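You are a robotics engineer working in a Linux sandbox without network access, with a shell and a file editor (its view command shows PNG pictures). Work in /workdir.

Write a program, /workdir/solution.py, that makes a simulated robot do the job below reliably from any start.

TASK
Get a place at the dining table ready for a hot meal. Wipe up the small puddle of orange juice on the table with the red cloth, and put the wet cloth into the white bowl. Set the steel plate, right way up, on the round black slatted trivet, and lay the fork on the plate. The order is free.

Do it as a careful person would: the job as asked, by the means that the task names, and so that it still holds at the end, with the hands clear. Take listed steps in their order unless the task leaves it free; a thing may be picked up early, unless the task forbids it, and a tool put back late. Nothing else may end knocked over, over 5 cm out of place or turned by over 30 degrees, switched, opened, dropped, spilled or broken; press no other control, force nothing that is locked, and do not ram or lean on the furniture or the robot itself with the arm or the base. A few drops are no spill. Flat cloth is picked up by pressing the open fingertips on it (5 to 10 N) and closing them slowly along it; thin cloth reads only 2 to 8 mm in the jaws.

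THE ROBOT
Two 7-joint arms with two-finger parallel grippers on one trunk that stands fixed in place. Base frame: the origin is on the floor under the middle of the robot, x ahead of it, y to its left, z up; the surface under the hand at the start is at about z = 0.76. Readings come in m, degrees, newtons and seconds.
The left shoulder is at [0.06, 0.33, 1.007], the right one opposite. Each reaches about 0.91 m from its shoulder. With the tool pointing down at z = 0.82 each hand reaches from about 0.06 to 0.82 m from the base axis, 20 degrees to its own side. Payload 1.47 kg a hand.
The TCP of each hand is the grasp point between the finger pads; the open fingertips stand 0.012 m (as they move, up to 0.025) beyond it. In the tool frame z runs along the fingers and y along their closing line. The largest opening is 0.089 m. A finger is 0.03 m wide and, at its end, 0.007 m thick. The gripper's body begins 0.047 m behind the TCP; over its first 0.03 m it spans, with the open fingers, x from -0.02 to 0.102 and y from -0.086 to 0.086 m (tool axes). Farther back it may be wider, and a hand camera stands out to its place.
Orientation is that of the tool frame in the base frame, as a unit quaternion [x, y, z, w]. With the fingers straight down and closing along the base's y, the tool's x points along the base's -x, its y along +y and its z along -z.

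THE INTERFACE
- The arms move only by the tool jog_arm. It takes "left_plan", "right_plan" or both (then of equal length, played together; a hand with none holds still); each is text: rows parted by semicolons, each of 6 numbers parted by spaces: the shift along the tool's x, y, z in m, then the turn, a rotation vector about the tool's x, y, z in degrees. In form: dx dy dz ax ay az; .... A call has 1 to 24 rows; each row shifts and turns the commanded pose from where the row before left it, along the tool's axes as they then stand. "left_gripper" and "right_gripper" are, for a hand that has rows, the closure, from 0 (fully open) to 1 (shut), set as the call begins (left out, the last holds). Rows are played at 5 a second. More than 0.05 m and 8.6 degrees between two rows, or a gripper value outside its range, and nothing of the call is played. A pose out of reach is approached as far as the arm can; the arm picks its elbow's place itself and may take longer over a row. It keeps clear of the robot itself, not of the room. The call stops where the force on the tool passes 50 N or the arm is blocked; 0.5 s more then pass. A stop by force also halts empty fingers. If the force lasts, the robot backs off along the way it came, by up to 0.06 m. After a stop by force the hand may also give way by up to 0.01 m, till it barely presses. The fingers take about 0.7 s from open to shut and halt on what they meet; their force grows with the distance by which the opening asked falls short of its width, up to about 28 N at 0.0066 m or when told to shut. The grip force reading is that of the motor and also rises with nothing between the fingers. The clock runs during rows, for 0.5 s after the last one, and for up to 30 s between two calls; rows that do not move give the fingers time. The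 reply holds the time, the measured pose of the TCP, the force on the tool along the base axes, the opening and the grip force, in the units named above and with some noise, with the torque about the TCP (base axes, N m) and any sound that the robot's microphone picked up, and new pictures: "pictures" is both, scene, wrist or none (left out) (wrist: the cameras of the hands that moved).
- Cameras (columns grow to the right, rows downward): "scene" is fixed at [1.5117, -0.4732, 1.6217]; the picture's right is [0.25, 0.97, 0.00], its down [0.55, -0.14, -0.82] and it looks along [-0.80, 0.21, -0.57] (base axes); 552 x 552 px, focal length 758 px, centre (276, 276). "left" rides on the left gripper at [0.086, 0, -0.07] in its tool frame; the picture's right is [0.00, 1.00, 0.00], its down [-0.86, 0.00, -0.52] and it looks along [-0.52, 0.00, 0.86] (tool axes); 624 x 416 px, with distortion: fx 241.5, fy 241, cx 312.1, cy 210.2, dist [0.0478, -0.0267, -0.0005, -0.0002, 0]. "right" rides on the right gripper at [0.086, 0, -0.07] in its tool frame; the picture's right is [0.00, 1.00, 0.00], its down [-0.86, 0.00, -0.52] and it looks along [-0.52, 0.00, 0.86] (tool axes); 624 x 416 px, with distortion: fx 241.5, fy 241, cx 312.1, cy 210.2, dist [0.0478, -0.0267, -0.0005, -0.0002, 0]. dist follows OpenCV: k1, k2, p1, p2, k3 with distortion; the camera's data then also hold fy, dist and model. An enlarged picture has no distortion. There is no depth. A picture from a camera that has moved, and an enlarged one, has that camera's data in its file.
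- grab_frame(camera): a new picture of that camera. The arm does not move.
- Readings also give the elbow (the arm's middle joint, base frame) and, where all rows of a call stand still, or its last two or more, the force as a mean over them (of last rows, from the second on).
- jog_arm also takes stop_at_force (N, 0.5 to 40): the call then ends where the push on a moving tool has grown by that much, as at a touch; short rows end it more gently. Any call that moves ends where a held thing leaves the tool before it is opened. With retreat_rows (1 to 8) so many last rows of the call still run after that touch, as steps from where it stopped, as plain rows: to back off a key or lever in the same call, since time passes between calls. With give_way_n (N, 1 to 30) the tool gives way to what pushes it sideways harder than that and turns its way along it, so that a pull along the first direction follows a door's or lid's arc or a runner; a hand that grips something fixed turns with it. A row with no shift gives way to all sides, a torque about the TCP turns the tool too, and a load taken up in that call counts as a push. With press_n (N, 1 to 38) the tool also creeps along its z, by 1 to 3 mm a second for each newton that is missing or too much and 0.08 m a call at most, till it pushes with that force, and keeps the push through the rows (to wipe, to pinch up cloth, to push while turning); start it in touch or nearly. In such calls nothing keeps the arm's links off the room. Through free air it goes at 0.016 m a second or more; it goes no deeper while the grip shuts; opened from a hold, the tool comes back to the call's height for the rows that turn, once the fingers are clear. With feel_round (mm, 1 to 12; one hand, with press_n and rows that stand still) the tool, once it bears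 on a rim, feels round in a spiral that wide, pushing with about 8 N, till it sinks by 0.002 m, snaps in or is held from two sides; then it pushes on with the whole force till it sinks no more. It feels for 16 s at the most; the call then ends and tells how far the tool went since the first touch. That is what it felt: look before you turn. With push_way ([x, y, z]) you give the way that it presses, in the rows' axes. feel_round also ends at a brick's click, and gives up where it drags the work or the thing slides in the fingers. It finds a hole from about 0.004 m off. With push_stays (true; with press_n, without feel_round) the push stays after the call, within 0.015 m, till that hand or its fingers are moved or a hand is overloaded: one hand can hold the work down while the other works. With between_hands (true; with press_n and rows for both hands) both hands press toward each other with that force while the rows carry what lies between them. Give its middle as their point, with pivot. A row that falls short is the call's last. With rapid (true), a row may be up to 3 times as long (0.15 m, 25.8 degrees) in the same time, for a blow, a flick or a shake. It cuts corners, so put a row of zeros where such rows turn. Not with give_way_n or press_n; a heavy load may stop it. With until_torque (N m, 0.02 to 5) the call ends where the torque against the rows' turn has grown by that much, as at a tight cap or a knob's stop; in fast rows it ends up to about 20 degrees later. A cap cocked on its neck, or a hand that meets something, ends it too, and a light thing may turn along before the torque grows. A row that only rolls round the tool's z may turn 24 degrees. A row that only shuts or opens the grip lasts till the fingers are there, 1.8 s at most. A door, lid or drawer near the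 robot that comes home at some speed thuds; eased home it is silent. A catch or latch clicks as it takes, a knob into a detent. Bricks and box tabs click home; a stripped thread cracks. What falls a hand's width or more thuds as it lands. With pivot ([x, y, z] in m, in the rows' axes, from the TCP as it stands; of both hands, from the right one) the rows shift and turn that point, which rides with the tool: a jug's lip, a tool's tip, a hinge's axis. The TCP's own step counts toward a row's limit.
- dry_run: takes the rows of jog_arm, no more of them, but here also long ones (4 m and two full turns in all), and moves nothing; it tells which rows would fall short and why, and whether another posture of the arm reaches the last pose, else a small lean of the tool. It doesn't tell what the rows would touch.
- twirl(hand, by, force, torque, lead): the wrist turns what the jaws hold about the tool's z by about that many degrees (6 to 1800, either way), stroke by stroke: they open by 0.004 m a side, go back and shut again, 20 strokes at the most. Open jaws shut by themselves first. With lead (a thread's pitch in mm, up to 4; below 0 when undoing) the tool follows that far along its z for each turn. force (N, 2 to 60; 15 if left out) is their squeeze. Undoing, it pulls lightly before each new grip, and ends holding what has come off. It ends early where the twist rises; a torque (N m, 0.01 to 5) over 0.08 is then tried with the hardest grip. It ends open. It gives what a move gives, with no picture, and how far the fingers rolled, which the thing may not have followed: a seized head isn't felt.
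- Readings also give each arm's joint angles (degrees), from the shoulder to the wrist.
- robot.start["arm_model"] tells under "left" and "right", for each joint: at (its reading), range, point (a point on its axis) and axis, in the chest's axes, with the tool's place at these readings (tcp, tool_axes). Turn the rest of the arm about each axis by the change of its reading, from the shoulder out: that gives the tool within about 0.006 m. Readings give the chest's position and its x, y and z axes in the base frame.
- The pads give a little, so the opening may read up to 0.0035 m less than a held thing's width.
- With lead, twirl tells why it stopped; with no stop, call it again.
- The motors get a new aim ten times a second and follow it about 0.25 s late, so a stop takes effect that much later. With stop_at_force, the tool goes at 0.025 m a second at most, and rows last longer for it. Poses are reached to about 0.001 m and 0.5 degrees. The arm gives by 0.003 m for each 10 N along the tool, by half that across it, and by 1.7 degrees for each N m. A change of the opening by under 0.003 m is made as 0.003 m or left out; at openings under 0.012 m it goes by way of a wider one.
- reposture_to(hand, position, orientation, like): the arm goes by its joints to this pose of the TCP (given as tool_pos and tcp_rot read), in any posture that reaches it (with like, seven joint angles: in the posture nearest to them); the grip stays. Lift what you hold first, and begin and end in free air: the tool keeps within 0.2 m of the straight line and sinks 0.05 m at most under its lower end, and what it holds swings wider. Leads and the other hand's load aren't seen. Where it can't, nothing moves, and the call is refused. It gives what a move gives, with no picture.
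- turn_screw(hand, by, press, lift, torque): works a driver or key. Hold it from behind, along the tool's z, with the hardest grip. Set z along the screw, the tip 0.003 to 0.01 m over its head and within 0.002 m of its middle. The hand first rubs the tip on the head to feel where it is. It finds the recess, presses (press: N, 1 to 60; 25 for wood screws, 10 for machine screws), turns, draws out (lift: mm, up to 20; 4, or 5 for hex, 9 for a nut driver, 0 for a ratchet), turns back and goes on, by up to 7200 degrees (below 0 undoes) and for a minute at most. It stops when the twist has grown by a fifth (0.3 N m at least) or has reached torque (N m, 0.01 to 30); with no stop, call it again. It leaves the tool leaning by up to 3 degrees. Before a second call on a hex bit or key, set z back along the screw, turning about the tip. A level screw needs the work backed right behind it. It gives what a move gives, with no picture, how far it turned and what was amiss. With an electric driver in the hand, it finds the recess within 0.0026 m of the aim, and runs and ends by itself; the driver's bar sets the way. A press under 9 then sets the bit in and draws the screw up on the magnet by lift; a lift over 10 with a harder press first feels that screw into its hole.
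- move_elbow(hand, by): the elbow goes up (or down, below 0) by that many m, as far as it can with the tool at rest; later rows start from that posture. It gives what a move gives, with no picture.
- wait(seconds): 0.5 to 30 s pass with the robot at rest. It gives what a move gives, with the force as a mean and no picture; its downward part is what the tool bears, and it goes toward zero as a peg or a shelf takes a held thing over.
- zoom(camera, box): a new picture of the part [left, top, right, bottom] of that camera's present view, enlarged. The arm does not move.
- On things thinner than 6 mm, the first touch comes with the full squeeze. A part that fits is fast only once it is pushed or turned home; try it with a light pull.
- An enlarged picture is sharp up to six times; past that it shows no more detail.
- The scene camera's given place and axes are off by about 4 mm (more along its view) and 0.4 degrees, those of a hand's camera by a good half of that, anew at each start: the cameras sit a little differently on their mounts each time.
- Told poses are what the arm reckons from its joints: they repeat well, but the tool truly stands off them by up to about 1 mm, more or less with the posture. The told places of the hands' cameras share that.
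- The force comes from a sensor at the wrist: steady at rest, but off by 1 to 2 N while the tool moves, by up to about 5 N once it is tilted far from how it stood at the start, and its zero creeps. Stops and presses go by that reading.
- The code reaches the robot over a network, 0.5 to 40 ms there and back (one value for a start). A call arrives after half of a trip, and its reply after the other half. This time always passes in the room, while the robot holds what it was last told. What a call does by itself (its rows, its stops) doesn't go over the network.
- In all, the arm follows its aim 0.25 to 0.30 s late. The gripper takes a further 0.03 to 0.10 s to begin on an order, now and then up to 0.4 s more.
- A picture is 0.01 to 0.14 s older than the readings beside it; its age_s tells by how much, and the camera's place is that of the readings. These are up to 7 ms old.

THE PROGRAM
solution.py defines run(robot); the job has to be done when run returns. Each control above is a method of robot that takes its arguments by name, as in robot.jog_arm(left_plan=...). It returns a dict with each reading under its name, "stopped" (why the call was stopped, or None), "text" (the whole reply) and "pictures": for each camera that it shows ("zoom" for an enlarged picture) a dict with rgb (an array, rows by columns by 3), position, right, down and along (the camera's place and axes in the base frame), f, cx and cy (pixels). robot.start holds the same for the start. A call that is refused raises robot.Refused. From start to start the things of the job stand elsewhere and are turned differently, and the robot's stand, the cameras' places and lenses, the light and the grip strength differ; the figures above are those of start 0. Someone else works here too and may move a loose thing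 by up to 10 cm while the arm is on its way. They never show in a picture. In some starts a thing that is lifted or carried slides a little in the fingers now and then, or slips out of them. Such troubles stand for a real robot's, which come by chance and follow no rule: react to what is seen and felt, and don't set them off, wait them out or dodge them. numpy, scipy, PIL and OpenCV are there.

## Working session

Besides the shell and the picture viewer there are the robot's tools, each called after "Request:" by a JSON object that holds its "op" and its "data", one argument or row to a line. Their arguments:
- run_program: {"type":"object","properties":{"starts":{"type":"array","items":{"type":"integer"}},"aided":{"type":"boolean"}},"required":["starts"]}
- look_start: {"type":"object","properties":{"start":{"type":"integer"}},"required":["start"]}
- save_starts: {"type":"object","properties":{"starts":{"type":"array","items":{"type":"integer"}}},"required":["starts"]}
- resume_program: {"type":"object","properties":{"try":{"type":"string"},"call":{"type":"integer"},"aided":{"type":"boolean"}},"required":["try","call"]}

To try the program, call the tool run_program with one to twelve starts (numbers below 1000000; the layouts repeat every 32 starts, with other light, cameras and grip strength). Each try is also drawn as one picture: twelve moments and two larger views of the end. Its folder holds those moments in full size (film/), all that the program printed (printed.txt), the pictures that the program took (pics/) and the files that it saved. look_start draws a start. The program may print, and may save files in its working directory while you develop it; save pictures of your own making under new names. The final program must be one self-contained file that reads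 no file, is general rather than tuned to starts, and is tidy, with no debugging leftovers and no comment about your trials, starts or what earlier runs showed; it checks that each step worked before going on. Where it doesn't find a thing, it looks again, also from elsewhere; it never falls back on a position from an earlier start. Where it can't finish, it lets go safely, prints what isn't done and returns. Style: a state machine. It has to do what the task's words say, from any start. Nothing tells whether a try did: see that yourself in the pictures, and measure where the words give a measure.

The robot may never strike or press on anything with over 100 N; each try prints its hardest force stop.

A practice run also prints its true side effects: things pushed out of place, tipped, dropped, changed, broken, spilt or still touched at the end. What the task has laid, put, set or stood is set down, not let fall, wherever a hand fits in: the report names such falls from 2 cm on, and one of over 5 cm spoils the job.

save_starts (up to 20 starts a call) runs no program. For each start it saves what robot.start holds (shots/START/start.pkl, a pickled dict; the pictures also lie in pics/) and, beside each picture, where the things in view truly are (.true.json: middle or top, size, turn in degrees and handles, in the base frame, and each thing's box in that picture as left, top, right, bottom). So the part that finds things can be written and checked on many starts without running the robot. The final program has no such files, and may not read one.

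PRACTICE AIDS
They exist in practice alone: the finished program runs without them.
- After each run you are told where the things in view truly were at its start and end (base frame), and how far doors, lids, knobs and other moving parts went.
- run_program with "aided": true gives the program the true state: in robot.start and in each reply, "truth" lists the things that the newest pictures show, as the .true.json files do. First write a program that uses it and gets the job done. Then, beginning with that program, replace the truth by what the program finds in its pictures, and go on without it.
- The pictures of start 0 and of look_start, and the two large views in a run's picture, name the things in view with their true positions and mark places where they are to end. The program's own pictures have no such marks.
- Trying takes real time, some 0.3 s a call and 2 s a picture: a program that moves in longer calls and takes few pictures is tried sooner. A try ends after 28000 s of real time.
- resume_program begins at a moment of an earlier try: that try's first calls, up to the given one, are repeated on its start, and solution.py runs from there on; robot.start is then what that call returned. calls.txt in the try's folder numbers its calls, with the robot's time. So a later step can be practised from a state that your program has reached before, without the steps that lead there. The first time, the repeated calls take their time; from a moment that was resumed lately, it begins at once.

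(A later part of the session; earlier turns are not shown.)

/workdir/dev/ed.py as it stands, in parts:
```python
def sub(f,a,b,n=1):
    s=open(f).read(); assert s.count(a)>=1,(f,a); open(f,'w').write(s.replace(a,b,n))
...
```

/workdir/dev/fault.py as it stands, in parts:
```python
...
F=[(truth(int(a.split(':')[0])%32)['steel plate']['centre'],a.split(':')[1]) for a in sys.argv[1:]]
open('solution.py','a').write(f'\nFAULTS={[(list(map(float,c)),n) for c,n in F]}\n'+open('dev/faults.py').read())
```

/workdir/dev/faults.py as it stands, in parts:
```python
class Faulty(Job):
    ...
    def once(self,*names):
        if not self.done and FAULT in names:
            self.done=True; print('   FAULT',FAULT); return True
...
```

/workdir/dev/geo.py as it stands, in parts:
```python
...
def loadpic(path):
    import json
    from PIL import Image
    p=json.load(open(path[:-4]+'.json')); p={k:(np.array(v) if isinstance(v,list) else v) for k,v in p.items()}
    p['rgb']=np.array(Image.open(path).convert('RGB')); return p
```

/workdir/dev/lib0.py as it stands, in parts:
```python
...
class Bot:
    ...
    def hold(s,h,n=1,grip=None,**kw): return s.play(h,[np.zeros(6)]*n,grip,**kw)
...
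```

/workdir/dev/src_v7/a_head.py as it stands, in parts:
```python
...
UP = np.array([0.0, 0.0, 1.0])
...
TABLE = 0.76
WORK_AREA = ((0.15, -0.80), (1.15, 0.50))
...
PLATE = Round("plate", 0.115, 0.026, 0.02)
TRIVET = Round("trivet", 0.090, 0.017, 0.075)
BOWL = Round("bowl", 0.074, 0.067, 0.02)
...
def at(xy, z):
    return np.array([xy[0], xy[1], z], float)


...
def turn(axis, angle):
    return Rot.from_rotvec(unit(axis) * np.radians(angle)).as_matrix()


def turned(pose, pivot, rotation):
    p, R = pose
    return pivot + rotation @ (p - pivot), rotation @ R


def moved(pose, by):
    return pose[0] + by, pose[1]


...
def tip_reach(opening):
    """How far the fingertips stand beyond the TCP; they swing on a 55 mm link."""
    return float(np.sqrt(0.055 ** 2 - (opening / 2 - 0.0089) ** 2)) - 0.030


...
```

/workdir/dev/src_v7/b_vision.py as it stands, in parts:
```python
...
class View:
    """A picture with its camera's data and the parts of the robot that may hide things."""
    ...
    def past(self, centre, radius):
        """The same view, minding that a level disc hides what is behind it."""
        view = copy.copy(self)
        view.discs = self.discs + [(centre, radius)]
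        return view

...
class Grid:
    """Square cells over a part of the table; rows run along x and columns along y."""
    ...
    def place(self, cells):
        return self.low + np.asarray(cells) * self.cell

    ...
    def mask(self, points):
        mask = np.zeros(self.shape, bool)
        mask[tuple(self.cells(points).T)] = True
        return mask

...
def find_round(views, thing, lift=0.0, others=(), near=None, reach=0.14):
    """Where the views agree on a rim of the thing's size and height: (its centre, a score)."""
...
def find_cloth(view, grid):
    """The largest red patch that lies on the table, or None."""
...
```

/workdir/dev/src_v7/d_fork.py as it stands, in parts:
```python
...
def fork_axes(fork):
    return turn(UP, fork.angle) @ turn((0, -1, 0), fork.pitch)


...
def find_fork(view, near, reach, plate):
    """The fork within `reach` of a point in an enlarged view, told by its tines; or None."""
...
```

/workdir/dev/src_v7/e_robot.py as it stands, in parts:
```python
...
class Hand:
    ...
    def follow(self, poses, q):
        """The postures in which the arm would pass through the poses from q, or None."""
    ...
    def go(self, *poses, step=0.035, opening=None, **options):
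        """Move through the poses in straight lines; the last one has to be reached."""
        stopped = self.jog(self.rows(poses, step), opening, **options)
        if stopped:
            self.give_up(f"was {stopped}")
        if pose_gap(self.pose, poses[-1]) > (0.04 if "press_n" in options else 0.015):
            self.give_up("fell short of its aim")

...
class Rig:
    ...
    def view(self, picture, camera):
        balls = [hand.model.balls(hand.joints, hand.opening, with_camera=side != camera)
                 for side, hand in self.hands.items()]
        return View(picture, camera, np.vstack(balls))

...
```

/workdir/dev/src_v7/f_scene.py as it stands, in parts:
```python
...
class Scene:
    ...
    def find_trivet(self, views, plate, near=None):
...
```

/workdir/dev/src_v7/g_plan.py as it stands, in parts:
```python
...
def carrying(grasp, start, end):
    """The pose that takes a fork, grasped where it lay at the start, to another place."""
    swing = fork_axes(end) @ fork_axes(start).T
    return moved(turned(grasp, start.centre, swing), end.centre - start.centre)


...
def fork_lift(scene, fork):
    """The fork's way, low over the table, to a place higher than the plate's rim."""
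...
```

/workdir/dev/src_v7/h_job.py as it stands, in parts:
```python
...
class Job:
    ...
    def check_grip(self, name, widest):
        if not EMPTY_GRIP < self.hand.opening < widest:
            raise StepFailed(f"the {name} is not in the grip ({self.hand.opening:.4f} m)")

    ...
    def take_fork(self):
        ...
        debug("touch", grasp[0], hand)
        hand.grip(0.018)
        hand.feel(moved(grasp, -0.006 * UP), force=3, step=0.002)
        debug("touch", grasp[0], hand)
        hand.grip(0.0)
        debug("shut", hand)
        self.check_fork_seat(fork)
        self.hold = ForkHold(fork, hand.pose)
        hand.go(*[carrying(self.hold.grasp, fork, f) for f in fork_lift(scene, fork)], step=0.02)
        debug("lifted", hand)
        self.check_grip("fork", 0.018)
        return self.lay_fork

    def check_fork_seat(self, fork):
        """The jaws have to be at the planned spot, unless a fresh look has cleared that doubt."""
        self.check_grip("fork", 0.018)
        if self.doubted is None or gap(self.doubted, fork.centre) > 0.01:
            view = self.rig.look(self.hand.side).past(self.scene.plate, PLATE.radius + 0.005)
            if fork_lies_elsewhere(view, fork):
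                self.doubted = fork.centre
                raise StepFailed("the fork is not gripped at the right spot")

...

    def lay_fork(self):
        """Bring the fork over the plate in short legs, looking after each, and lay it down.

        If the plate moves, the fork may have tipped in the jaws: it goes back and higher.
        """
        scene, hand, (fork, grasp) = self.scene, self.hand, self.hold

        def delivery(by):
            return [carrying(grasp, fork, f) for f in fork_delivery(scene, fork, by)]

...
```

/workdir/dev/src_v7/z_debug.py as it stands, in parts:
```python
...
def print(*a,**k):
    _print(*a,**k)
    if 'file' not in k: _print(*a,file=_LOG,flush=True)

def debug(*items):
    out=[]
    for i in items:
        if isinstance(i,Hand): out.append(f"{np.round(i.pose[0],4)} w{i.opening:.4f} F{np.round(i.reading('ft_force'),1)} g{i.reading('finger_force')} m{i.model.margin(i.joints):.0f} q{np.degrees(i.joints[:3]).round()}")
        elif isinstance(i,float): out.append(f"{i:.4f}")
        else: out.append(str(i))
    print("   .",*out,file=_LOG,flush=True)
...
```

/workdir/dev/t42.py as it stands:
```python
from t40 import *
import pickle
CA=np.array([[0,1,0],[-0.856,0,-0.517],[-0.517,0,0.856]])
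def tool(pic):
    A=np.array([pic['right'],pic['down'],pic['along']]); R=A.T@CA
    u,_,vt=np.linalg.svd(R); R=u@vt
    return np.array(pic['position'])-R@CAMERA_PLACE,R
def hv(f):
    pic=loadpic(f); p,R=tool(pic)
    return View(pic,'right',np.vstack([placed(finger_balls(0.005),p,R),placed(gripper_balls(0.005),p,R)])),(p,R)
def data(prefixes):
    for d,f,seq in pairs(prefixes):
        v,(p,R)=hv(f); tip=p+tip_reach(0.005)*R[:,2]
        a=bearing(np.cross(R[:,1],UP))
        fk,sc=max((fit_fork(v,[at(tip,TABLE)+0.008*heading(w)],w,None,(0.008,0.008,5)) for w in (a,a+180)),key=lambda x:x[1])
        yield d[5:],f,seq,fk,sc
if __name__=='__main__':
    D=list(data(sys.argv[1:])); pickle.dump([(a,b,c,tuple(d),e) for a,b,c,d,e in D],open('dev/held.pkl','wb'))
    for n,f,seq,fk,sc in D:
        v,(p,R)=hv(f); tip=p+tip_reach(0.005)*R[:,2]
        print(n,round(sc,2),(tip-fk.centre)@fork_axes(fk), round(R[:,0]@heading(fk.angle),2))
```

View /workdir/dev/m.png

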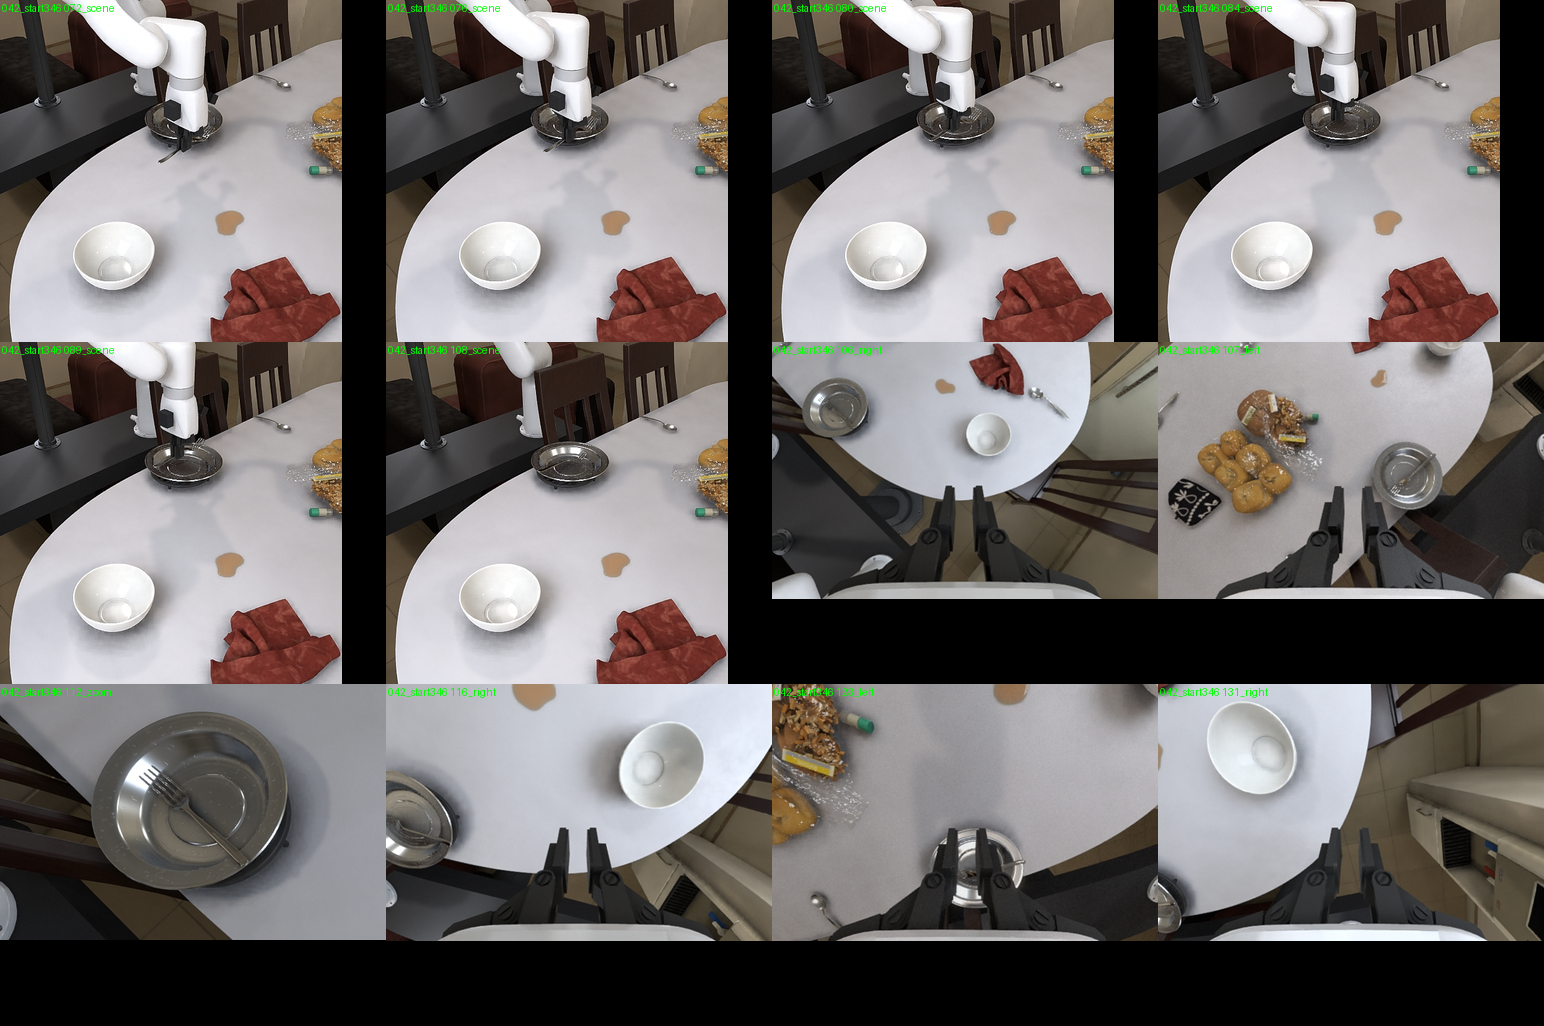

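```bash
cd /workdir && grep -n "SEARCH_SPOTS =" -A2 src/*.py; sed -n '/def inspect_fork/,$p' src/f_scene.py; cat > dev/t44.py <<'EOF'
from t42 import *
import common
common.debug=lambda *a:print('   ',*a)
P='runs/042_start346/pics/'
V=[hv(P+'106_right.png')[0],hv(P+'107_left.png')[0],View(loadpic(P+'108_scene.png'),'scene',np.zeros((0,4)))]
print([find_round(V,PLATE,l) for l in (0,TRIVET.height)],find_round(V,BOWL))
g=Grid(*WORK_AREA,0.003)
print([ (c and (c[0].centre,c[0].area,c[1])) for c in (find_cloth(v,g) for v in V)])
pl=find_round(V,PLATE,TRIVET.height)[0]
print(find_round([v.past(pl,PLATE.radius+0.01) for v in V],TRIVET))
print(find_fork(View(loadpic(P+'112_zoom.png'),'right',np.zeros((0,4))),pl,0.1,pl))
EOF
python3 dev/t44.py
```

```text
src/f_scene.py:5:SEARCH_SPOTS = ((0.60, -0.15), (0.60, 0.12), (0.58, -0.45), (0.84, -0.20), (0.80, 0.10),
src/f_scene.py-6-                (0.38, -0.15))
src/f_scene.py-7-
    def inspect_fork(self):
        """Look from close above at the fork's last place, where it may also lie on its side."""
        view = self.rig.look_closely(self.fork_hint, 0.27)
        if view is None:
            return
        self.spot_fork([view])
        for place in [] if self.fork else [*find_sticks(view), self.plate]:
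            if place is not None and gap(place, self.fork_hint) < 0.12:
                self.fork = self.fork or find_fork_on_side(view, place, self.plate)

    def cloth_unmoved(self, views):
        """Whether the views still show red where the cloth lay."""
        place = self.grid.shrink(self.grid.mask(self.cloth.points), 0.01)
        flat = [view.from_above(self.grid, TABLE + 0.012) for view in views]
        rgb, seen = map(np.array, zip(*flat))
        debug("still", share(is_red(rgb), seen & place), [round(share(is_red(r), s & place),2) for r,s in zip(rgb,seen)], (seen&place).sum(axis=(1,2)))
        return not (seen & place).any() or share(is_red(rgb), seen & place) > 0.7

    def check_spill(self, views):
        """Look for juice, enlarged, in those fresh views in which the puddle's place is bare."""
        if self.spill is None:
            return
        place = at(self.spill.centre, TABLE)
        grid = Grid.around(place, 0.15, 0.0015)
        spot, clear = grid.grow(grid.mask(self.spill.points), 0.01), []
        for view in views:
            rgb, seen = view.from_above(grid, TABLE)
            bare = share(seen & (rgb.mean(axis=-1) > 0.5) & ~is_red(rgb), spot)
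            debug("bare", view.camera, bare)
            if bare > 0.9:
                clear.append(self.rig.zoom(view, place, 0.15))
        left = [patch for view in clear for patch in find_juice(view, grid, 0.00005)
                if gap(patch.centre, place) < 0.1]
        if clear:
            self.table_dry = not left
            self.puddle = max(left, key=lambda patch: patch.area, default=self.puddle)

    def check_bowl(self):
        """If the cloth is at the bowl, look from above whether it is all inside."""
        self.cloth_in_bowl = False
        view = self.rig.look_closely(self.bowl, 0.28) if self.cloth_at_bowl else None
        if view is not None:
            grid = Grid.around(self.bowl, 0.2, 0.002)
            rgb, seen = view.from_above(grid, self.bowl[2])
            red = grid.grow(grid.shrink(is_red(rgb) & seen, 0.003), 0.003)
            self.cloth_in_bowl = share(grid.distance(self.bowl) < BOWL.radius + 0.012, red) > 0.9

    def shapes(self):
        """The known things by name: where each stands, and how tall it is."""
        grid, shapes = self.grid, {}
        for thing, centre in (PLATE, self.plate), (TRIVET, self.trivet), (BOWL, self.bowl):
            if centre is not None:
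                shapes[thing.name] = grid.distance(centre) < thing.radius, centre[2] - TABLE
        if self.fork is not None:
            line = np.linspace(-0.09, 0.09, 40)[:, None] * heading(self.fork.angle)
            shapes["fork"] = grid.grow(grid.mask(self.fork.centre + line), 0.01), 0.022
        if self.cloth is not None:
            shapes["cloth"] = grid.mask(self.cloth.points), 0.04
        return shapes

    def map_table(self, views):
        """Outline the table top, and mark what else stands on it."""
        grid = self.grid
        flat = [view.from_above(grid, TABLE) for view in views]
        bare = sum(seen & is_table(rgb) for rgb, seen in flat)
        looks = sum(seen for _, seen in flat)
        top = max(patches((bare > 0) & (2 * bare >= looks), grid, 0.0), key=np.sum)
        hull = cv2.convexHull(cv2.findNonZero(top.astype(np.uint8)))
        self.top = cv2.fillConvexPoly(np.zeros(grid.shape, np.uint8), hull, 1) > 0
        clutter = grid.shrink(self.top, 0.01) & (looks > 0) & (bare == 0)
        known = [mask for mask, _ in self.shapes().values()]
        for mask in known + ([] if self.spill is None else [grid.mask(self.spill.points)]):
            clutter &= ~grid.grow(mask, 0.03)
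        self.clutter = grid.grow(grid.shrink(clutter, 0.005), 0.005)

    def obstacles(self, *left_out):
        """What a hand has to avoid; a chair is taken to stand at the edge by the trivet."""
        shapes = {**self.shapes(), "clutter": (self.clutter, 0.06)}
        if self.trivet is not None:
            off_table = ~self.grid.grow(self.top, 0.02)
            shapes["chair"] = off_table & (self.grid.distance(self.trivet) < 0.27), 0.25
        return Obstacles(self.grid, [s for name, s in shapes.items() if name not in left_out])
[(array([0.369, 0.178, 0.786]), 0.5192249104210532), (array([0.369, 0.181, 0.803]), 0.6408293823402621)] (array([ 0.651, -0.293,  0.827]), 0.5802796459325358)
[(array([ 0.899, -0.142]), 0.027207000000000002, 0.8780856423173804), None, (array([ 0.906, -0.139]), 0.025218, 0.5690269994905757)]
(array([0.375, 0.169, 0.777]), 0.28129841763753866)
    fit right [0.357 0.167 0.79 ] 91.28540602676492 -8.145650329436622 0.6244472298392505 1
Fork(centre=array([0.357, 0.167, 0.79 ]), angle=np.float64(91.28540602676492), pitch=np.float64(-8.145650329436622), roll=0)
```

```bash
cd /workdir && python3 - <<'EOF'
exec(open('dev/ed.py').read())
sub('src/h_job.py','''        hand.go(*[carrying(self.hold.grasp, fork, f) for f in fork_lift(scene, fork)], step=0.02)
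        debug("lifted", hand)
        self.check_grip("fork", 0.018)
        return self.lay_fork

    def check_fork_seat(self, fork):
        """The jaws have to be at the planned spot, unless a fresh look has cleared that doubt."""
''','''        way = fork_lift(scene, fork)
        hand.go(*[carrying(self.hold.grasp, fork, f) for f in way], step=0.02)
        debug("lifted", hand)
        self.check_fork_seat(way[-1])
        return self.lay_fork

    def check_fork_seat(self, fork):
        """The fork has to sit in the jaws as planned; a doubt is raised once for each place."""
''')
sub('src/h_job.py','the fork is not gripped at the right spot','the fork does not sit in the grip as it should')
EOF
cat src/z_debug.py; sh dev/build.sh; ls runs/*/log.txt | wc -l; grep -h "rough trivet" runs/04[01]*/log.txt | head -50 | cut -c1-120
```

```text
_LOG=open('log.txt','w')
_print=print
def print(*a,**k):
    _print(*a,**k)
    if 'file' not in k: _print(*a,file=_LOG,flush=True)

def debug(*items):
    out=[]
    for i in items:
        if isinstance(i,Hand): out.append(f"{np.round(i.pose[0],4)} w{i.opening:.4f} F{np.round(i.reading('ft_force'),1)} g{i.reading('finger_force')} m{i.model.margin(i.joints):.0f} q{np.degrees(i.joints[:3]).round()}")
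        elif isinstance(i,float): out.append(f"{i:.4f}")
        else: out.append(str(i))
    print("   .",*out,file=_LOG,flush=True)
np.set_printoptions(precision=3,suppress=True)

def report(job):
    s=job.scene
    debug('plate',s.plate,'trivet',s.trivet,'bowl',s.bowl,'fork',s.fork and (s.fork.centre,round(s.fork.angle)),'cloth',s.cloth and (s.cloth.centre,round(s.cloth.area,4)),'puddle',s.puddle and (s.puddle.centre,round(s.puddle.area,5)),'dry',s.table_dry,'in',s.cloth_in_bowl)


import pickle
_BALLS=[]
_view=Rig.view
def _logged_view(self,picture,camera):
    v=_view(self,picture,camera); _BALLS.append((camera,v.balls)); pickle.dump(_BALLS,open('balls.pkl','wb')); return v
Rig.view=_logged_view
100
   . rough trivet [0.375 0.163 0.777] 0.6311
   . rough trivet [0.375 0.163 0.777] 0.4872
   . rough trivet [0.373 0.168 0.777] 0.6123
   . rough trivet [0.373 0.169 0.777] 0.4959
   . rough trivet [0.372 0.16  0.777] 0.3347
   . rough trivet [ 0.699 -0.638  0.777] 0.2117
   . rough trivet [ 0.699 -0.635  0.777] 0.2057
   . rough trivet [ 0.699 -0.638  0.777] 0.2072
   . rough trivet [0.378 0.175 0.777] 0.2962
   . rough trivet [0.204 0.331 0.777] 0.2967
   . rough trivet [0.381 0.178 0.777] 0.3352
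   . rough trivet [0.384 0.181 0.777] 0.3092
   . rough trivet [0.384 0.181 0.777] 0.3071
   . rough trivet [ 0.699 -0.635  0.777] 0.2029
   . rough trivet [ 0.699 -0.638  0.777] 0.2064
   . rough trivet [0.378 0.166 0.777] 0.5910
   . rough trivet [0.378 0.163 0.777] 0.4409
   . rough trivet [0.376 0.166 0.777] 0.5349
   . rough trivet [0.376 0.166 0.777] 0.4229
   . rough trivet [0.378 0.153 0.777] 0.4186
   . rough trivet [0.201 0.319 0.777] 0.1704
   . rough trivet [ 0.768 -0.62   0.777] 0.1739
   . rough trivet [0.216 0.439 0.777] 0.2727
   . rough trivet [0.213 0.445 0.777] 0.2772
   . rough trivet [0.21  0.439 0.777] 0.2840
   . rough trivet [ 0.816 -0.659  0.777] 0.2552
   . rough trivet [0.204 0.349 0.777] 0.2790
   . rough trivet [ 0.768 -0.62   0.777] 0.1705
   . rough trivet [ 0.768 -0.62   0.777] 0.1702
   . rough trivet [0.372 0.169 0.777] 0.5918
   . rough trivet [0.369 0.172 0.777] 0.5045
   . rough trivet [0.372 0.174 0.777] 0.5925
   . rough trivet [0.369 0.175 0.777] 0.5259
   . rough trivet [0.372 0.163 0.777] 0.3600
   . rough trivet [ 0.39  -0.743  0.777] 0.2145
   . rough trivet [ 0.384 -0.743  0.777] 0.2187
   . rough trivet [ 0.384 -0.743  0.777] 0.2220
   . rough trivet [ 0.381 -0.743  0.777] 0.2149
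   . rough trivet [ 0.381 -0.743  0.777] 0.2187
   . rough trivet [ 0.381 -0.743  0.777] 0.2133
   . rough trivet [ 0.384 -0.743  0.777] 0.2172
   . rough trivet [ 0.381 -0.743  0.777] 0.2174
   . rough trivet [ 0.381 -0.743  0.777] 0.2206
   . rough trivet [ 0.384 -0.743  0.777] 0.1942
   . rough trivet [ 0.69  -0.599  0.777] 0.1973
   . rough trivet [0.372 0.214 0.777] 0.6290
   . rough trivet [0.372 0.214 0.777] 0.4903
   . rough trivet [0.372 0.216 0.777] 0.5770
   . rough trivet [0.372 0.213 0.777] 0.4473
   . rough trivet [0.375 0.21  0.777] 0.3683
```

Request:
{"op": "run_program", "data": {
  "starts": [346,352]
}}

```text
start 346: the program ran to its end; ended at 247 s after 216 calls; force stops 0; side effects: none; picture: runs/044_start346/film.png
truly, at the start (base frame, m): red cloth middle [0.908, -0.151, 0.773], its own corners [[0.857, -0.02, 0.763], [0.831, -0.169, 0.766], [0.851, -0.243, 0.783], [0.966, -0.049, 0.781]], 51% lying open; cereal bowl middle [0.65, -0.29, 0.794], turned -90.0 degrees; steel plate middle [0.396, -0.114, 0.774], turned 104.0 degrees; trivet middle [0.37, 0.17, 0.769], turned -90.0 degrees; fork middle [0.63, -0.058, 0.771], turned 92.0 degrees; lid middle [0.749, 0.274, 0.771], turned -44.0 degrees
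truly, at the end (base frame, m): red cloth middle [0.65, -0.299, 0.804], its own corners [[0.653, -0.243, 0.79], [0.595, -0.272, 0.814], [0.606, -0.374, 0.835], [0.64, -0.289, 0.774]], 21% lying open; cereal bowl middle [0.65, -0.29, 0.794], turned -90.0 degrees; steel plate middle [0.369, 0.179, 0.792], turned 107.0 degrees; trivet middle [0.37, 0.17, 0.769], turned -90.0 degrees; fork middle [0.356, 0.158, 0.801], turned 92.0 degrees
   0.0 s  survey
   7.8 s  take_plate
  25.0 s  set_plate
  37.5 s  survey
  44.0 s  take_fork
  65.7 s  lay_fork
  83.6 s  survey
 135.7 s  take_cloth
 157.3 s  wipe
 174.7 s  stow_cloth
 184.7 s  survey
 242.5 s  finish
Not done: the plate is not on the trivet.

start 352: the program ran to its end; ended at 183 s after 167 calls; force stops 0; side effects: none; picture: runs/044_start352/film.png
truly, at the start (base frame, m): red cloth middle [0.677, -0.536, 0.773], its own corners [[0.733, -0.408, 0.763], [0.609, -0.495, 0.766], [0.572, -0.561, 0.783], [0.79, -0.505, 0.781]], 51% lying open; cereal bowl middle [0.396, -0.452, 0.794], turned -135.0 degrees; steel plate middle [0.356, -0.151, 0.774], turned -43.0 degrees; trivet middle [0.523, 0.071, 0.769], turned -135.0 degrees; fork middle [0.618, -0.15, 0.771], turned -118.0 degrees; spoon middle [0.531, -0.708, 0.768], turned 45.0 degrees
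truly, at the end (base frame, m): red cloth middle [0.399, -0.437, 0.804], its own corners [[0.347, -0.423, 0.795], [0.371, -0.467, 0.77], [0.366, -0.41, 0.803], [0.407, -0.405, 0.79]], 16% lying open; cereal bowl middle [0.396, -0.449, 0.794], turned -134.0 degrees; steel plate middle [0.525, 0.056, 0.792], turned -128.0 degrees; trivet middle [0.523, 0.071, 0.769], turned -135.0 degrees; fork middle [0.532, 0.066, 0.803], turned -118.0 degrees
   0.0 s  survey
   9.1 s  take_plate
  27.1 s  set_plate
          the right arm was stopped in row 6 (right hand): the held thing left the tool; the commanded pose is now the measured one
  29.3 s  let_go
  32.0 s  survey
  37.0 s  take_plate
  55.0 s  set_plate
  68.5 s  survey
  73.2 s  take_fork
  96.1 s  lay_fork
 110.9 s  survey
 118.2 s  take_cloth
 140.9 s  wipe
 158.8 s  stow_cloth
 168.6 s  survey
 178.8 s  finish
The place is ready.
```

```bash
cd /workdir && grep -n "trivet\| s  " runs/044_start346/log.txt | cut -c1-150 | head -70; echo; python3 - <<'EOF'
import glob,re,numpy as np
# scores of trivet finds far from any true trivet place, and near it
rows=[]
for f in glob.glob('runs/*/log.txt'):
    t=open(f).read()
    m=re.findall(r'rough trivet \[([^\]]*)\] ([\d.]+)',t)
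    if not m: continue
    P=[(np.array(a.split(),float),float(s)) for a,s in m]
    for p,s in P[1:]:
        if np.linalg.norm(p-P[0][0])>0.12: rows.append((s,f[5:17],p))
rows.sort(key=lambda r:-r[0])
for r in rows[:15]: print(r)
print(len(rows))
EOF
sed -n 8,75p src/f_scene.py
```

```text
1:   0.0 s  survey
3:   . rough trivet [0.369 0.166 0.777] 0.6117
6:   . plate [ 0.394 -0.117  0.786] trivet [0.37  0.168 0.777] bowl [ 0.647 -0.29   0.827] fork (array([ 0.628, -0.058,  0.76 ]), 92) cloth (array([ 0
7:   7.8 s  take_plate
10:   . rough trivet [0.369 0.166 0.777] 0.4924
15:  25.0 s  set_plate
16:   . rough trivet [0.371 0.166 0.777] 0.5561
18:   . rough trivet [0.37  0.168 0.777] 0.5309
20:   . rough trivet [0.373 0.155 0.777] 0.3599
24:  37.5 s  survey
29:   . rough trivet [0.375 0.169 0.777] 0.2480
32:   . plate [0.368 0.176 0.803] trivet [0.367 0.175 0.777] bowl [ 0.647 -0.29   0.827] fork (array([ 0.627, -0.063,  0.76 ]), 92) cloth (array([ 0.8
33:  44.0 s  take_fork
44:  65.7 s  lay_fork
46:   . rough trivet [ 0.255 -0.473  0.777] 0.2918
49:   . rough trivet [0.378 0.163 0.777] 0.2775
52:   . rough trivet [0.204 0.448 0.777] 0.3052
55:   . rough trivet [0.201 0.397 0.777] 0.3455
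58:   . rough trivet [0.207 0.397 0.777] 0.3006
61:   . rough trivet [0.378 0.163 0.777] 0.2708
64:   . rough trivet [0.378 0.163 0.777] 0.2714
67:  83.6 s  survey
72:   . rough trivet [ 0.255 -0.464  0.777] 0.2490
76:   . rough trivet [ 0.255 -0.464  0.777] 0.2490
79:   . rough trivet [ 0.255 -0.464  0.777] 0.2490
82:   . rough trivet [0.372 0.169 0.777] 0.3036
85:   . rough trivet [0.372 0.169 0.777] 0.3102
88:   . rough trivet [0.372 0.169 0.777] 0.3102
91:   . rough trivet [0.372 0.169 0.777] 0.3102
93:   . plate [0.363 0.182 0.786] trivet None bowl [ 0.648 -0.289  0.827] fork (array([0.352, 0.171, 0.775]), 92) cloth (array([ 0.899, -0.142]), 0.02
94: 135.7 s  take_cloth
103: 157.3 s  wipe
110: 174.7 s  stow_cloth
114: 184.7 s  survey
119:   . rough trivet [0.375 0.169 0.777] 0.2494
123:   . rough trivet [ 0.255 -0.464  0.777] 0.2492
126:   . rough trivet [ 0.255 -0.464  0.777] 0.2492
129:   . rough trivet [0.372 0.169 0.777] 0.3108
132:   . rough trivet [0.372 0.169 0.777] 0.3113
135:   . rough trivet [0.372 0.169 0.777] 0.3113
138:   . rough trivet [0.372 0.169 0.777] 0.3112
140:   . plate [0.362 0.182 0.786] trivet None bowl [ 0.648 -0.289  0.827] fork (array([0.353, 0.172, 0.775]), 92) cloth (array([ 0.652, -0.336]), 0.0
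141: 242.5 s  finish
142:Not done: the plate is not on the trivet.

(0.3455, '044_start346', array([0.201, 0.397, 0.777]))
(0.3052, '044_start346', array([0.204, 0.448, 0.777]))
(0.3006, '044_start346', array([0.207, 0.397, 0.777]))
(0.2967, '040_start193', array([0.204, 0.331, 0.777]))
(0.2918, '044_start346', array([ 0.255, -0.473,  0.777]))
(0.2917, '018_start216', array([ 0.849, -0.614,  0.777]))
(0.284, '040_start196', array([0.21 , 0.439, 0.777]))
(0.2812, '016_start193', array([0.204, 0.325, 0.777]))
(0.279, '040_start196', array([0.204, 0.349, 0.777]))
(0.2772, '040_start196', array([0.213, 0.445, 0.777]))
(0.2727, '040_start196', array([0.216, 0.439, 0.777]))
(0.2699, '023_start273', array([0.192, 0.367, 0.777]))
(0.2676, '040_start202', array([0.201, 0.382, 0.777]))
(0.2664, '017_start206', array([0.207, 0.355, 0.777]))
(0.2662, '040_start202', array([0.201, 0.382, 0.777]))
343

class Obstacles:
    """Upright shapes on the table, each as its height and a map of distances to it."""

    def __init__(self, grid, shapes):
        self.grid = grid
        self.maps = [(height, ndimage.distance_transform_edt(~mask) * grid.cell)
                     for mask, height in shapes if mask.any()]

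    def distances(self, points):
        cells = tuple(self.grid.cells(points).T)
        return [(height, distance[cells]) for height, distance in self.maps]

    def clearance(self, balls):
        return min(((np.hypot(beside, np.maximum(0, balls[:, 2] - TABLE - height))
                     - balls[:, 3]).min() for height, beside in self.distances(balls)), default=1.0)

    def tallest(self, start, end, radius):
        """The height of the tallest shape within `radius` of a straight way."""
        way = np.linspace(start[:2], end[:2], 20)
        return max((h for h, beside in self.distances(way) if beside.min() < radius), default=0.0)


class Scene:
    """Where the things are.  Round things are given by the centre of their rim."""

    def __init__(self, rig):
        self.rig = rig
        self.grid = Grid(*WORK_AREA, 0.005)
        self.plate = self.trivet = self.bowl = self.fork = self.cloth = self.puddle = None
        self.plate_slope = np.zeros(2)
        self.fork_hint = self.spill = None
        self.table_dry = self.cloth_in_bowl = False
        self.top = self.clutter = None

    @property
    def plate_on_trivet(self):
        return (self.plate is not None and self.trivet is not None
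                and gap(self.plate, self.trivet) < (0.035 if self.fork_on_plate else 0.02))

    @property
    def fork_on_plate(self):
        return (self.plate is not None and self.fork is not None
                and gap(self.fork.centre, self.plate) < 0.05)

    @property
    def cloth_at_bowl(self):
        return (self.bowl is not None and self.cloth is not None
                and gap(self.cloth.centre, self.bowl) < 0.15)

    def survey(self):
        """Find everything anew, looking from more places while something is missing."""
        self.rig.park()
        views = self.rig.look_all()
        self.check_spill(views)
        self.fork = None
        self.take_in(views, views)
        if self.fork is None and self.fork_hint is not None:
            self.inspect_fork()
        for spot in SEARCH_SPOTS:
            things = self.plate, self.trivet, self.bowl, self.fork, self.cloth, self.spill
            if all(thing is not None for thing in things):
                break
            view = self.rig.look_closely(at(spot, TABLE), 0.35)
            if view is not None:
                views.append(view)
                self.take_in(views, [view])
        self.map_table(views)
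```

```bash
cd /workdir && python3 - <<'EOF'
import glob,re,numpy as np
rows=[];pl=[];bo=[]
for f in glob.glob('runs/*/log.txt'):
    t=open(f).read()
    m=re.findall(r'rough trivet \[([^\]]*)\] ([\d.]+)',t)
    P=[(np.array(a.split(),float),float(s)) for a,s in m]
    for p,s in P[1:]:
        d=np.linalg.norm(p-P[0][0])
        if 0.025<d<0.16: rows.append((s,f[5:17],p,round(d,3)))
    pl+=[(float(s),f[5:17],a) for a,s in re.findall(r'rough plate \[([^\]]*)\] ([\d.]+)',t)]
    bo+=[(float(s),f[5:17],a) for a,s in re.findall(r'rough bowl \[([^\]]*)\] ([\d.]+)',t)]
rows.sort(key=lambda r:-r[0])
for r in rows[:25]: print(r)
print(len(rows)); print(len(pl),sorted(pl)[:12]); print(len(bo),sorted(bo)[:12])
EOF
grep -n "find_trivet" src/*.py; grep -n "lifted\|seat" runs/044*/log.txt
```

```text
(0.2672, '016_start197', array([0.503, 0.059, 0.777]), np.float64(0.025))
(0.2616, '029_start325', array([0.564, 0.082, 0.777]), np.float64(0.039))
(0.2537, '029_start325', array([0.561, 0.076, 0.777]), np.float64(0.034))
(0.2521, '029_start325', array([0.561, 0.076, 0.777]), np.float64(0.034))
(0.2516, '023_start220', array([0.558, 0.07 , 0.777]), np.float64(0.033))
(0.2501, '029_start325', array([0.561, 0.079, 0.777]), np.float64(0.035))
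(0.2484, '023_start220', array([0.555, 0.067, 0.777]), np.float64(0.031))
(0.2459, '023_start220', array([0.555, 0.07 , 0.777]), np.float64(0.03))
(0.2458, '029_start325', array([0.564, 0.076, 0.777]), np.float64(0.037))
(0.2433, '025_start8/l', array([0.39 , 0.208, 0.777]), np.float64(0.04))
(0.2431, '023_start220', array([0.555, 0.07 , 0.777]), np.float64(0.03))
(0.2392, '025_start8/l', array([0.39 , 0.208, 0.777]), np.float64(0.04))
(0.2391, '025_start8/l', array([0.39 , 0.208, 0.777]), np.float64(0.04))
(0.2391, '025_start8/l', array([0.39 , 0.208, 0.777]), np.float64(0.04))
(0.2383, '017_start207', array([0.393, 0.199, 0.777]), np.float64(0.032))
(0.2335, '017_start207', array([0.39 , 0.199, 0.777]), np.float64(0.031))
(0.2331, '030_start14/', array([0.387, 0.202, 0.777]), np.float64(0.032))
(0.2329, '017_start207', array([0.393, 0.199, 0.777]), np.float64(0.032))
(0.2247, '030_start14/', array([0.387, 0.193, 0.777]), np.float64(0.025))
(0.2244, '023_start222', array([0.558, 0.07 , 0.777]), np.float64(0.03))
(0.2243, '030_start14/', array([0.387, 0.193, 0.777]), np.float64(0.025))
(0.2234, '023_start222', array([0.558, 0.067, 0.777]), np.float64(0.03))
(0.2214, '030_start14/', array([0.387, 0.193, 0.777]), np.float64(0.025))
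(0.2189, '030_start14/', array([0.387, 0.193, 0.777]), np.float64(0.025))
(0.2129, '018_start212', array([0.405, 0.169, 0.777]), np.float64(0.028))
38
730 [(0.3116, '041_start339', ' 0.921 -0.125  0.786'), (0.3116, '041_start339', ' 0.921 -0.125  0.786'), (0.312, '041_start339', ' 0.921 -0.125  0.786'), (0.312, '041_start339', ' 0.921 -0.125  0.786'), (0.312, '041_start339', ' 0.921 -0.125  0.786'), (0.312, '041_start339', ' 0.921 -0.125  0.786'), (0.312, '041_start339', ' 0.921 -0.125  0.786'), (0.312, '041_start339', ' 0.921 -0.125  0.786'), (0.318, '041_start339', ' 0.921 -0.125  0.786'), (0.318, '041_start339', ' 0.921 -0.125  0.786'), (0.3224, '025_start7/l', '0.285 0.043 0.786'), (0.3317, '025_start7/l', '0.243 0.04  0.786')]
451 [(0.4351, '040_start333', ' 0.647 -0.284  0.827'), (0.4695, '029_start21/', ' 0.396 -0.449  0.827'), (0.4709, '029_start21/', ' 0.396 -0.446  0.827'), (0.4723, '040_start339', ' 0.65  -0.284  0.827'), (0.4795, '025_start18/', ' 0.414 -0.45   0.827'), (0.4815, '029_start21/', ' 0.392 -0.453  0.827'), (0.4867, '032_start31/', ' 0.651 -0.332  0.827'), (0.4877, '030_start31/', ' 0.651 -0.332  0.827'), (0.4892, '030_start31/', ' 0.648 -0.335  0.827'), (0.4925, '030_start31/', ' 0.648 -0.335  0.827'), (0.4945, '031_start31/', ' 0.651 -0.335  0.827'), (0.4947, '030_start31/', ' 0.651 -0.332  0.827')]
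src/f_scene.py:98:        if not self.find_trivet(views, rough) and near is None and self.trivet is not None:
src/f_scene.py:103:    def find_trivet(self, views, plate, near=None):
src/h_job.py:141:        scene.find_trivet(views, seen, near=scene.trivet)
runs/044_start346/log.txt:14:   . lifted [ 0.404 -0.229  0.835] w0.0054 F[ 0.9  1.1 -2. ] g27.3 m47 q[-22.  25.   2.]
runs/044_start346/log.txt:41:   . seat 154.6923 154.6923 177
runs/044_start346/log.txt:42:   . lifted [0.55  0.007 0.857] w0.0085 F[-0.1  0.2 -0.7] g27.9 m65 q[32. 30.  4.]
runs/044_start346/log.txt:43:   . seat 122.0798 122.0798 173
runs/044_start346/log.txt:102:   . lifted 0.2028 [ 0.817 -0.159  0.996] w0.0085 F[ 0.2  0.4 -1.2] g23.5 m45 q[13. 38. -0.]
runs/044_start352/log.txt:14:   . lifted [ 0.434 -0.234  0.834] w0.0036 F[-0.2 -0.3 -1.7] g18.7 m70 q[-17.  45.   8.]
runs/044_start352/log.txt:36:   . lifted [ 0.462 -0.22   0.835] w0.0072 F[-0.2  0.2 -2.3] g26.6 m74 q[-21.  43.  11.]
runs/044_start352/log.txt:63:   . seat 190.5051 190.5051 173
runs/044_start352/log.txt:64:   . lifted [ 0.629 -0.157  0.859] w0.0083 F[ 0.   0.  -0.9] g26.9 m66 q[16. 30.  1.]
runs/044_start352/log.txt:65:   . seat 47.8434 47.8434 175
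runs/044_start352/log.txt:103:   . lifted 0.1830 [ 0.637 -0.516  0.973] w0.0065 F[ 0.1  0.2 -0.3] g12.4 m51 q[-17.  27.  -1.]
```

```bash
cd /workdir && python3 - <<'EOF'
exec(open('dev/ed.py').read())
sub('src/f_scene.py','''    def find_trivet(self, views, plate, near=None):
        views = [view.past(plate, PLATE.radius + 0.01) for view in views]
        rough, score = find_round(views, TRIVET, near=near)
        debug('rough trivet', rough, score)
        if score < 0.33:
            return False
''','''    def find_trivet(self, views, plate):
        """Look for the trivet on the table top, near its last place if there is one."""
        views = [view.past(plate, PLATE.radius + 0.01) for view in views]
        rough, score = find_round(views, TRIVET, near=self.trivet)
        debug('rough trivet', rough, score)
        on_table = self.top is None or (self.top & self.grid.mask([rough])).any()
        if score < 0.33 or not on_table:
            return False
''')
sub('src/h_job.py','scene.find_trivet(views, seen, near=scene.trivet)','scene.find_trivet(views, seen)')
s=open('dev/faults.py').read()
s=s.replace('''    def lay_fork(self):
''','''    def check_fork_seat(self,fork):
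        if self.hold is not None and self.once('tip','tip2','tip-'):
            f0,grasp=self.hold; h=self.hand; sg=-1 if FAULT=='tip-' else 1; ang=sg*(22 if FAULT=='tip2' else 35)
            top=h.pose; low=carrying(grasp,f0,fork._replace(centre=at(fork.centre,TABLE+0.02)))
            tip=low[0]+tip_reach(0.005)*low[1][:,2]
            P=turned(low,tip,turn(fork_axes(fork)[:,1],-ang))
            debug('tipping',h.follow([low,P],h.joints) is not None)
            h.go(low,P,step=0.005); h.go(moved(P,0.06*UP),top,step=0.02)
        return super().check_fork_seat(fork)
    def lay_fork(self):
''',1)
open('dev/faults.py','w').write(s)
EOF
python3 dev/fault.py 344:tip 345:tip- 352:tip 353:tip- 356:tip2 357:tip2 346:x
```

```text
(no output)
```

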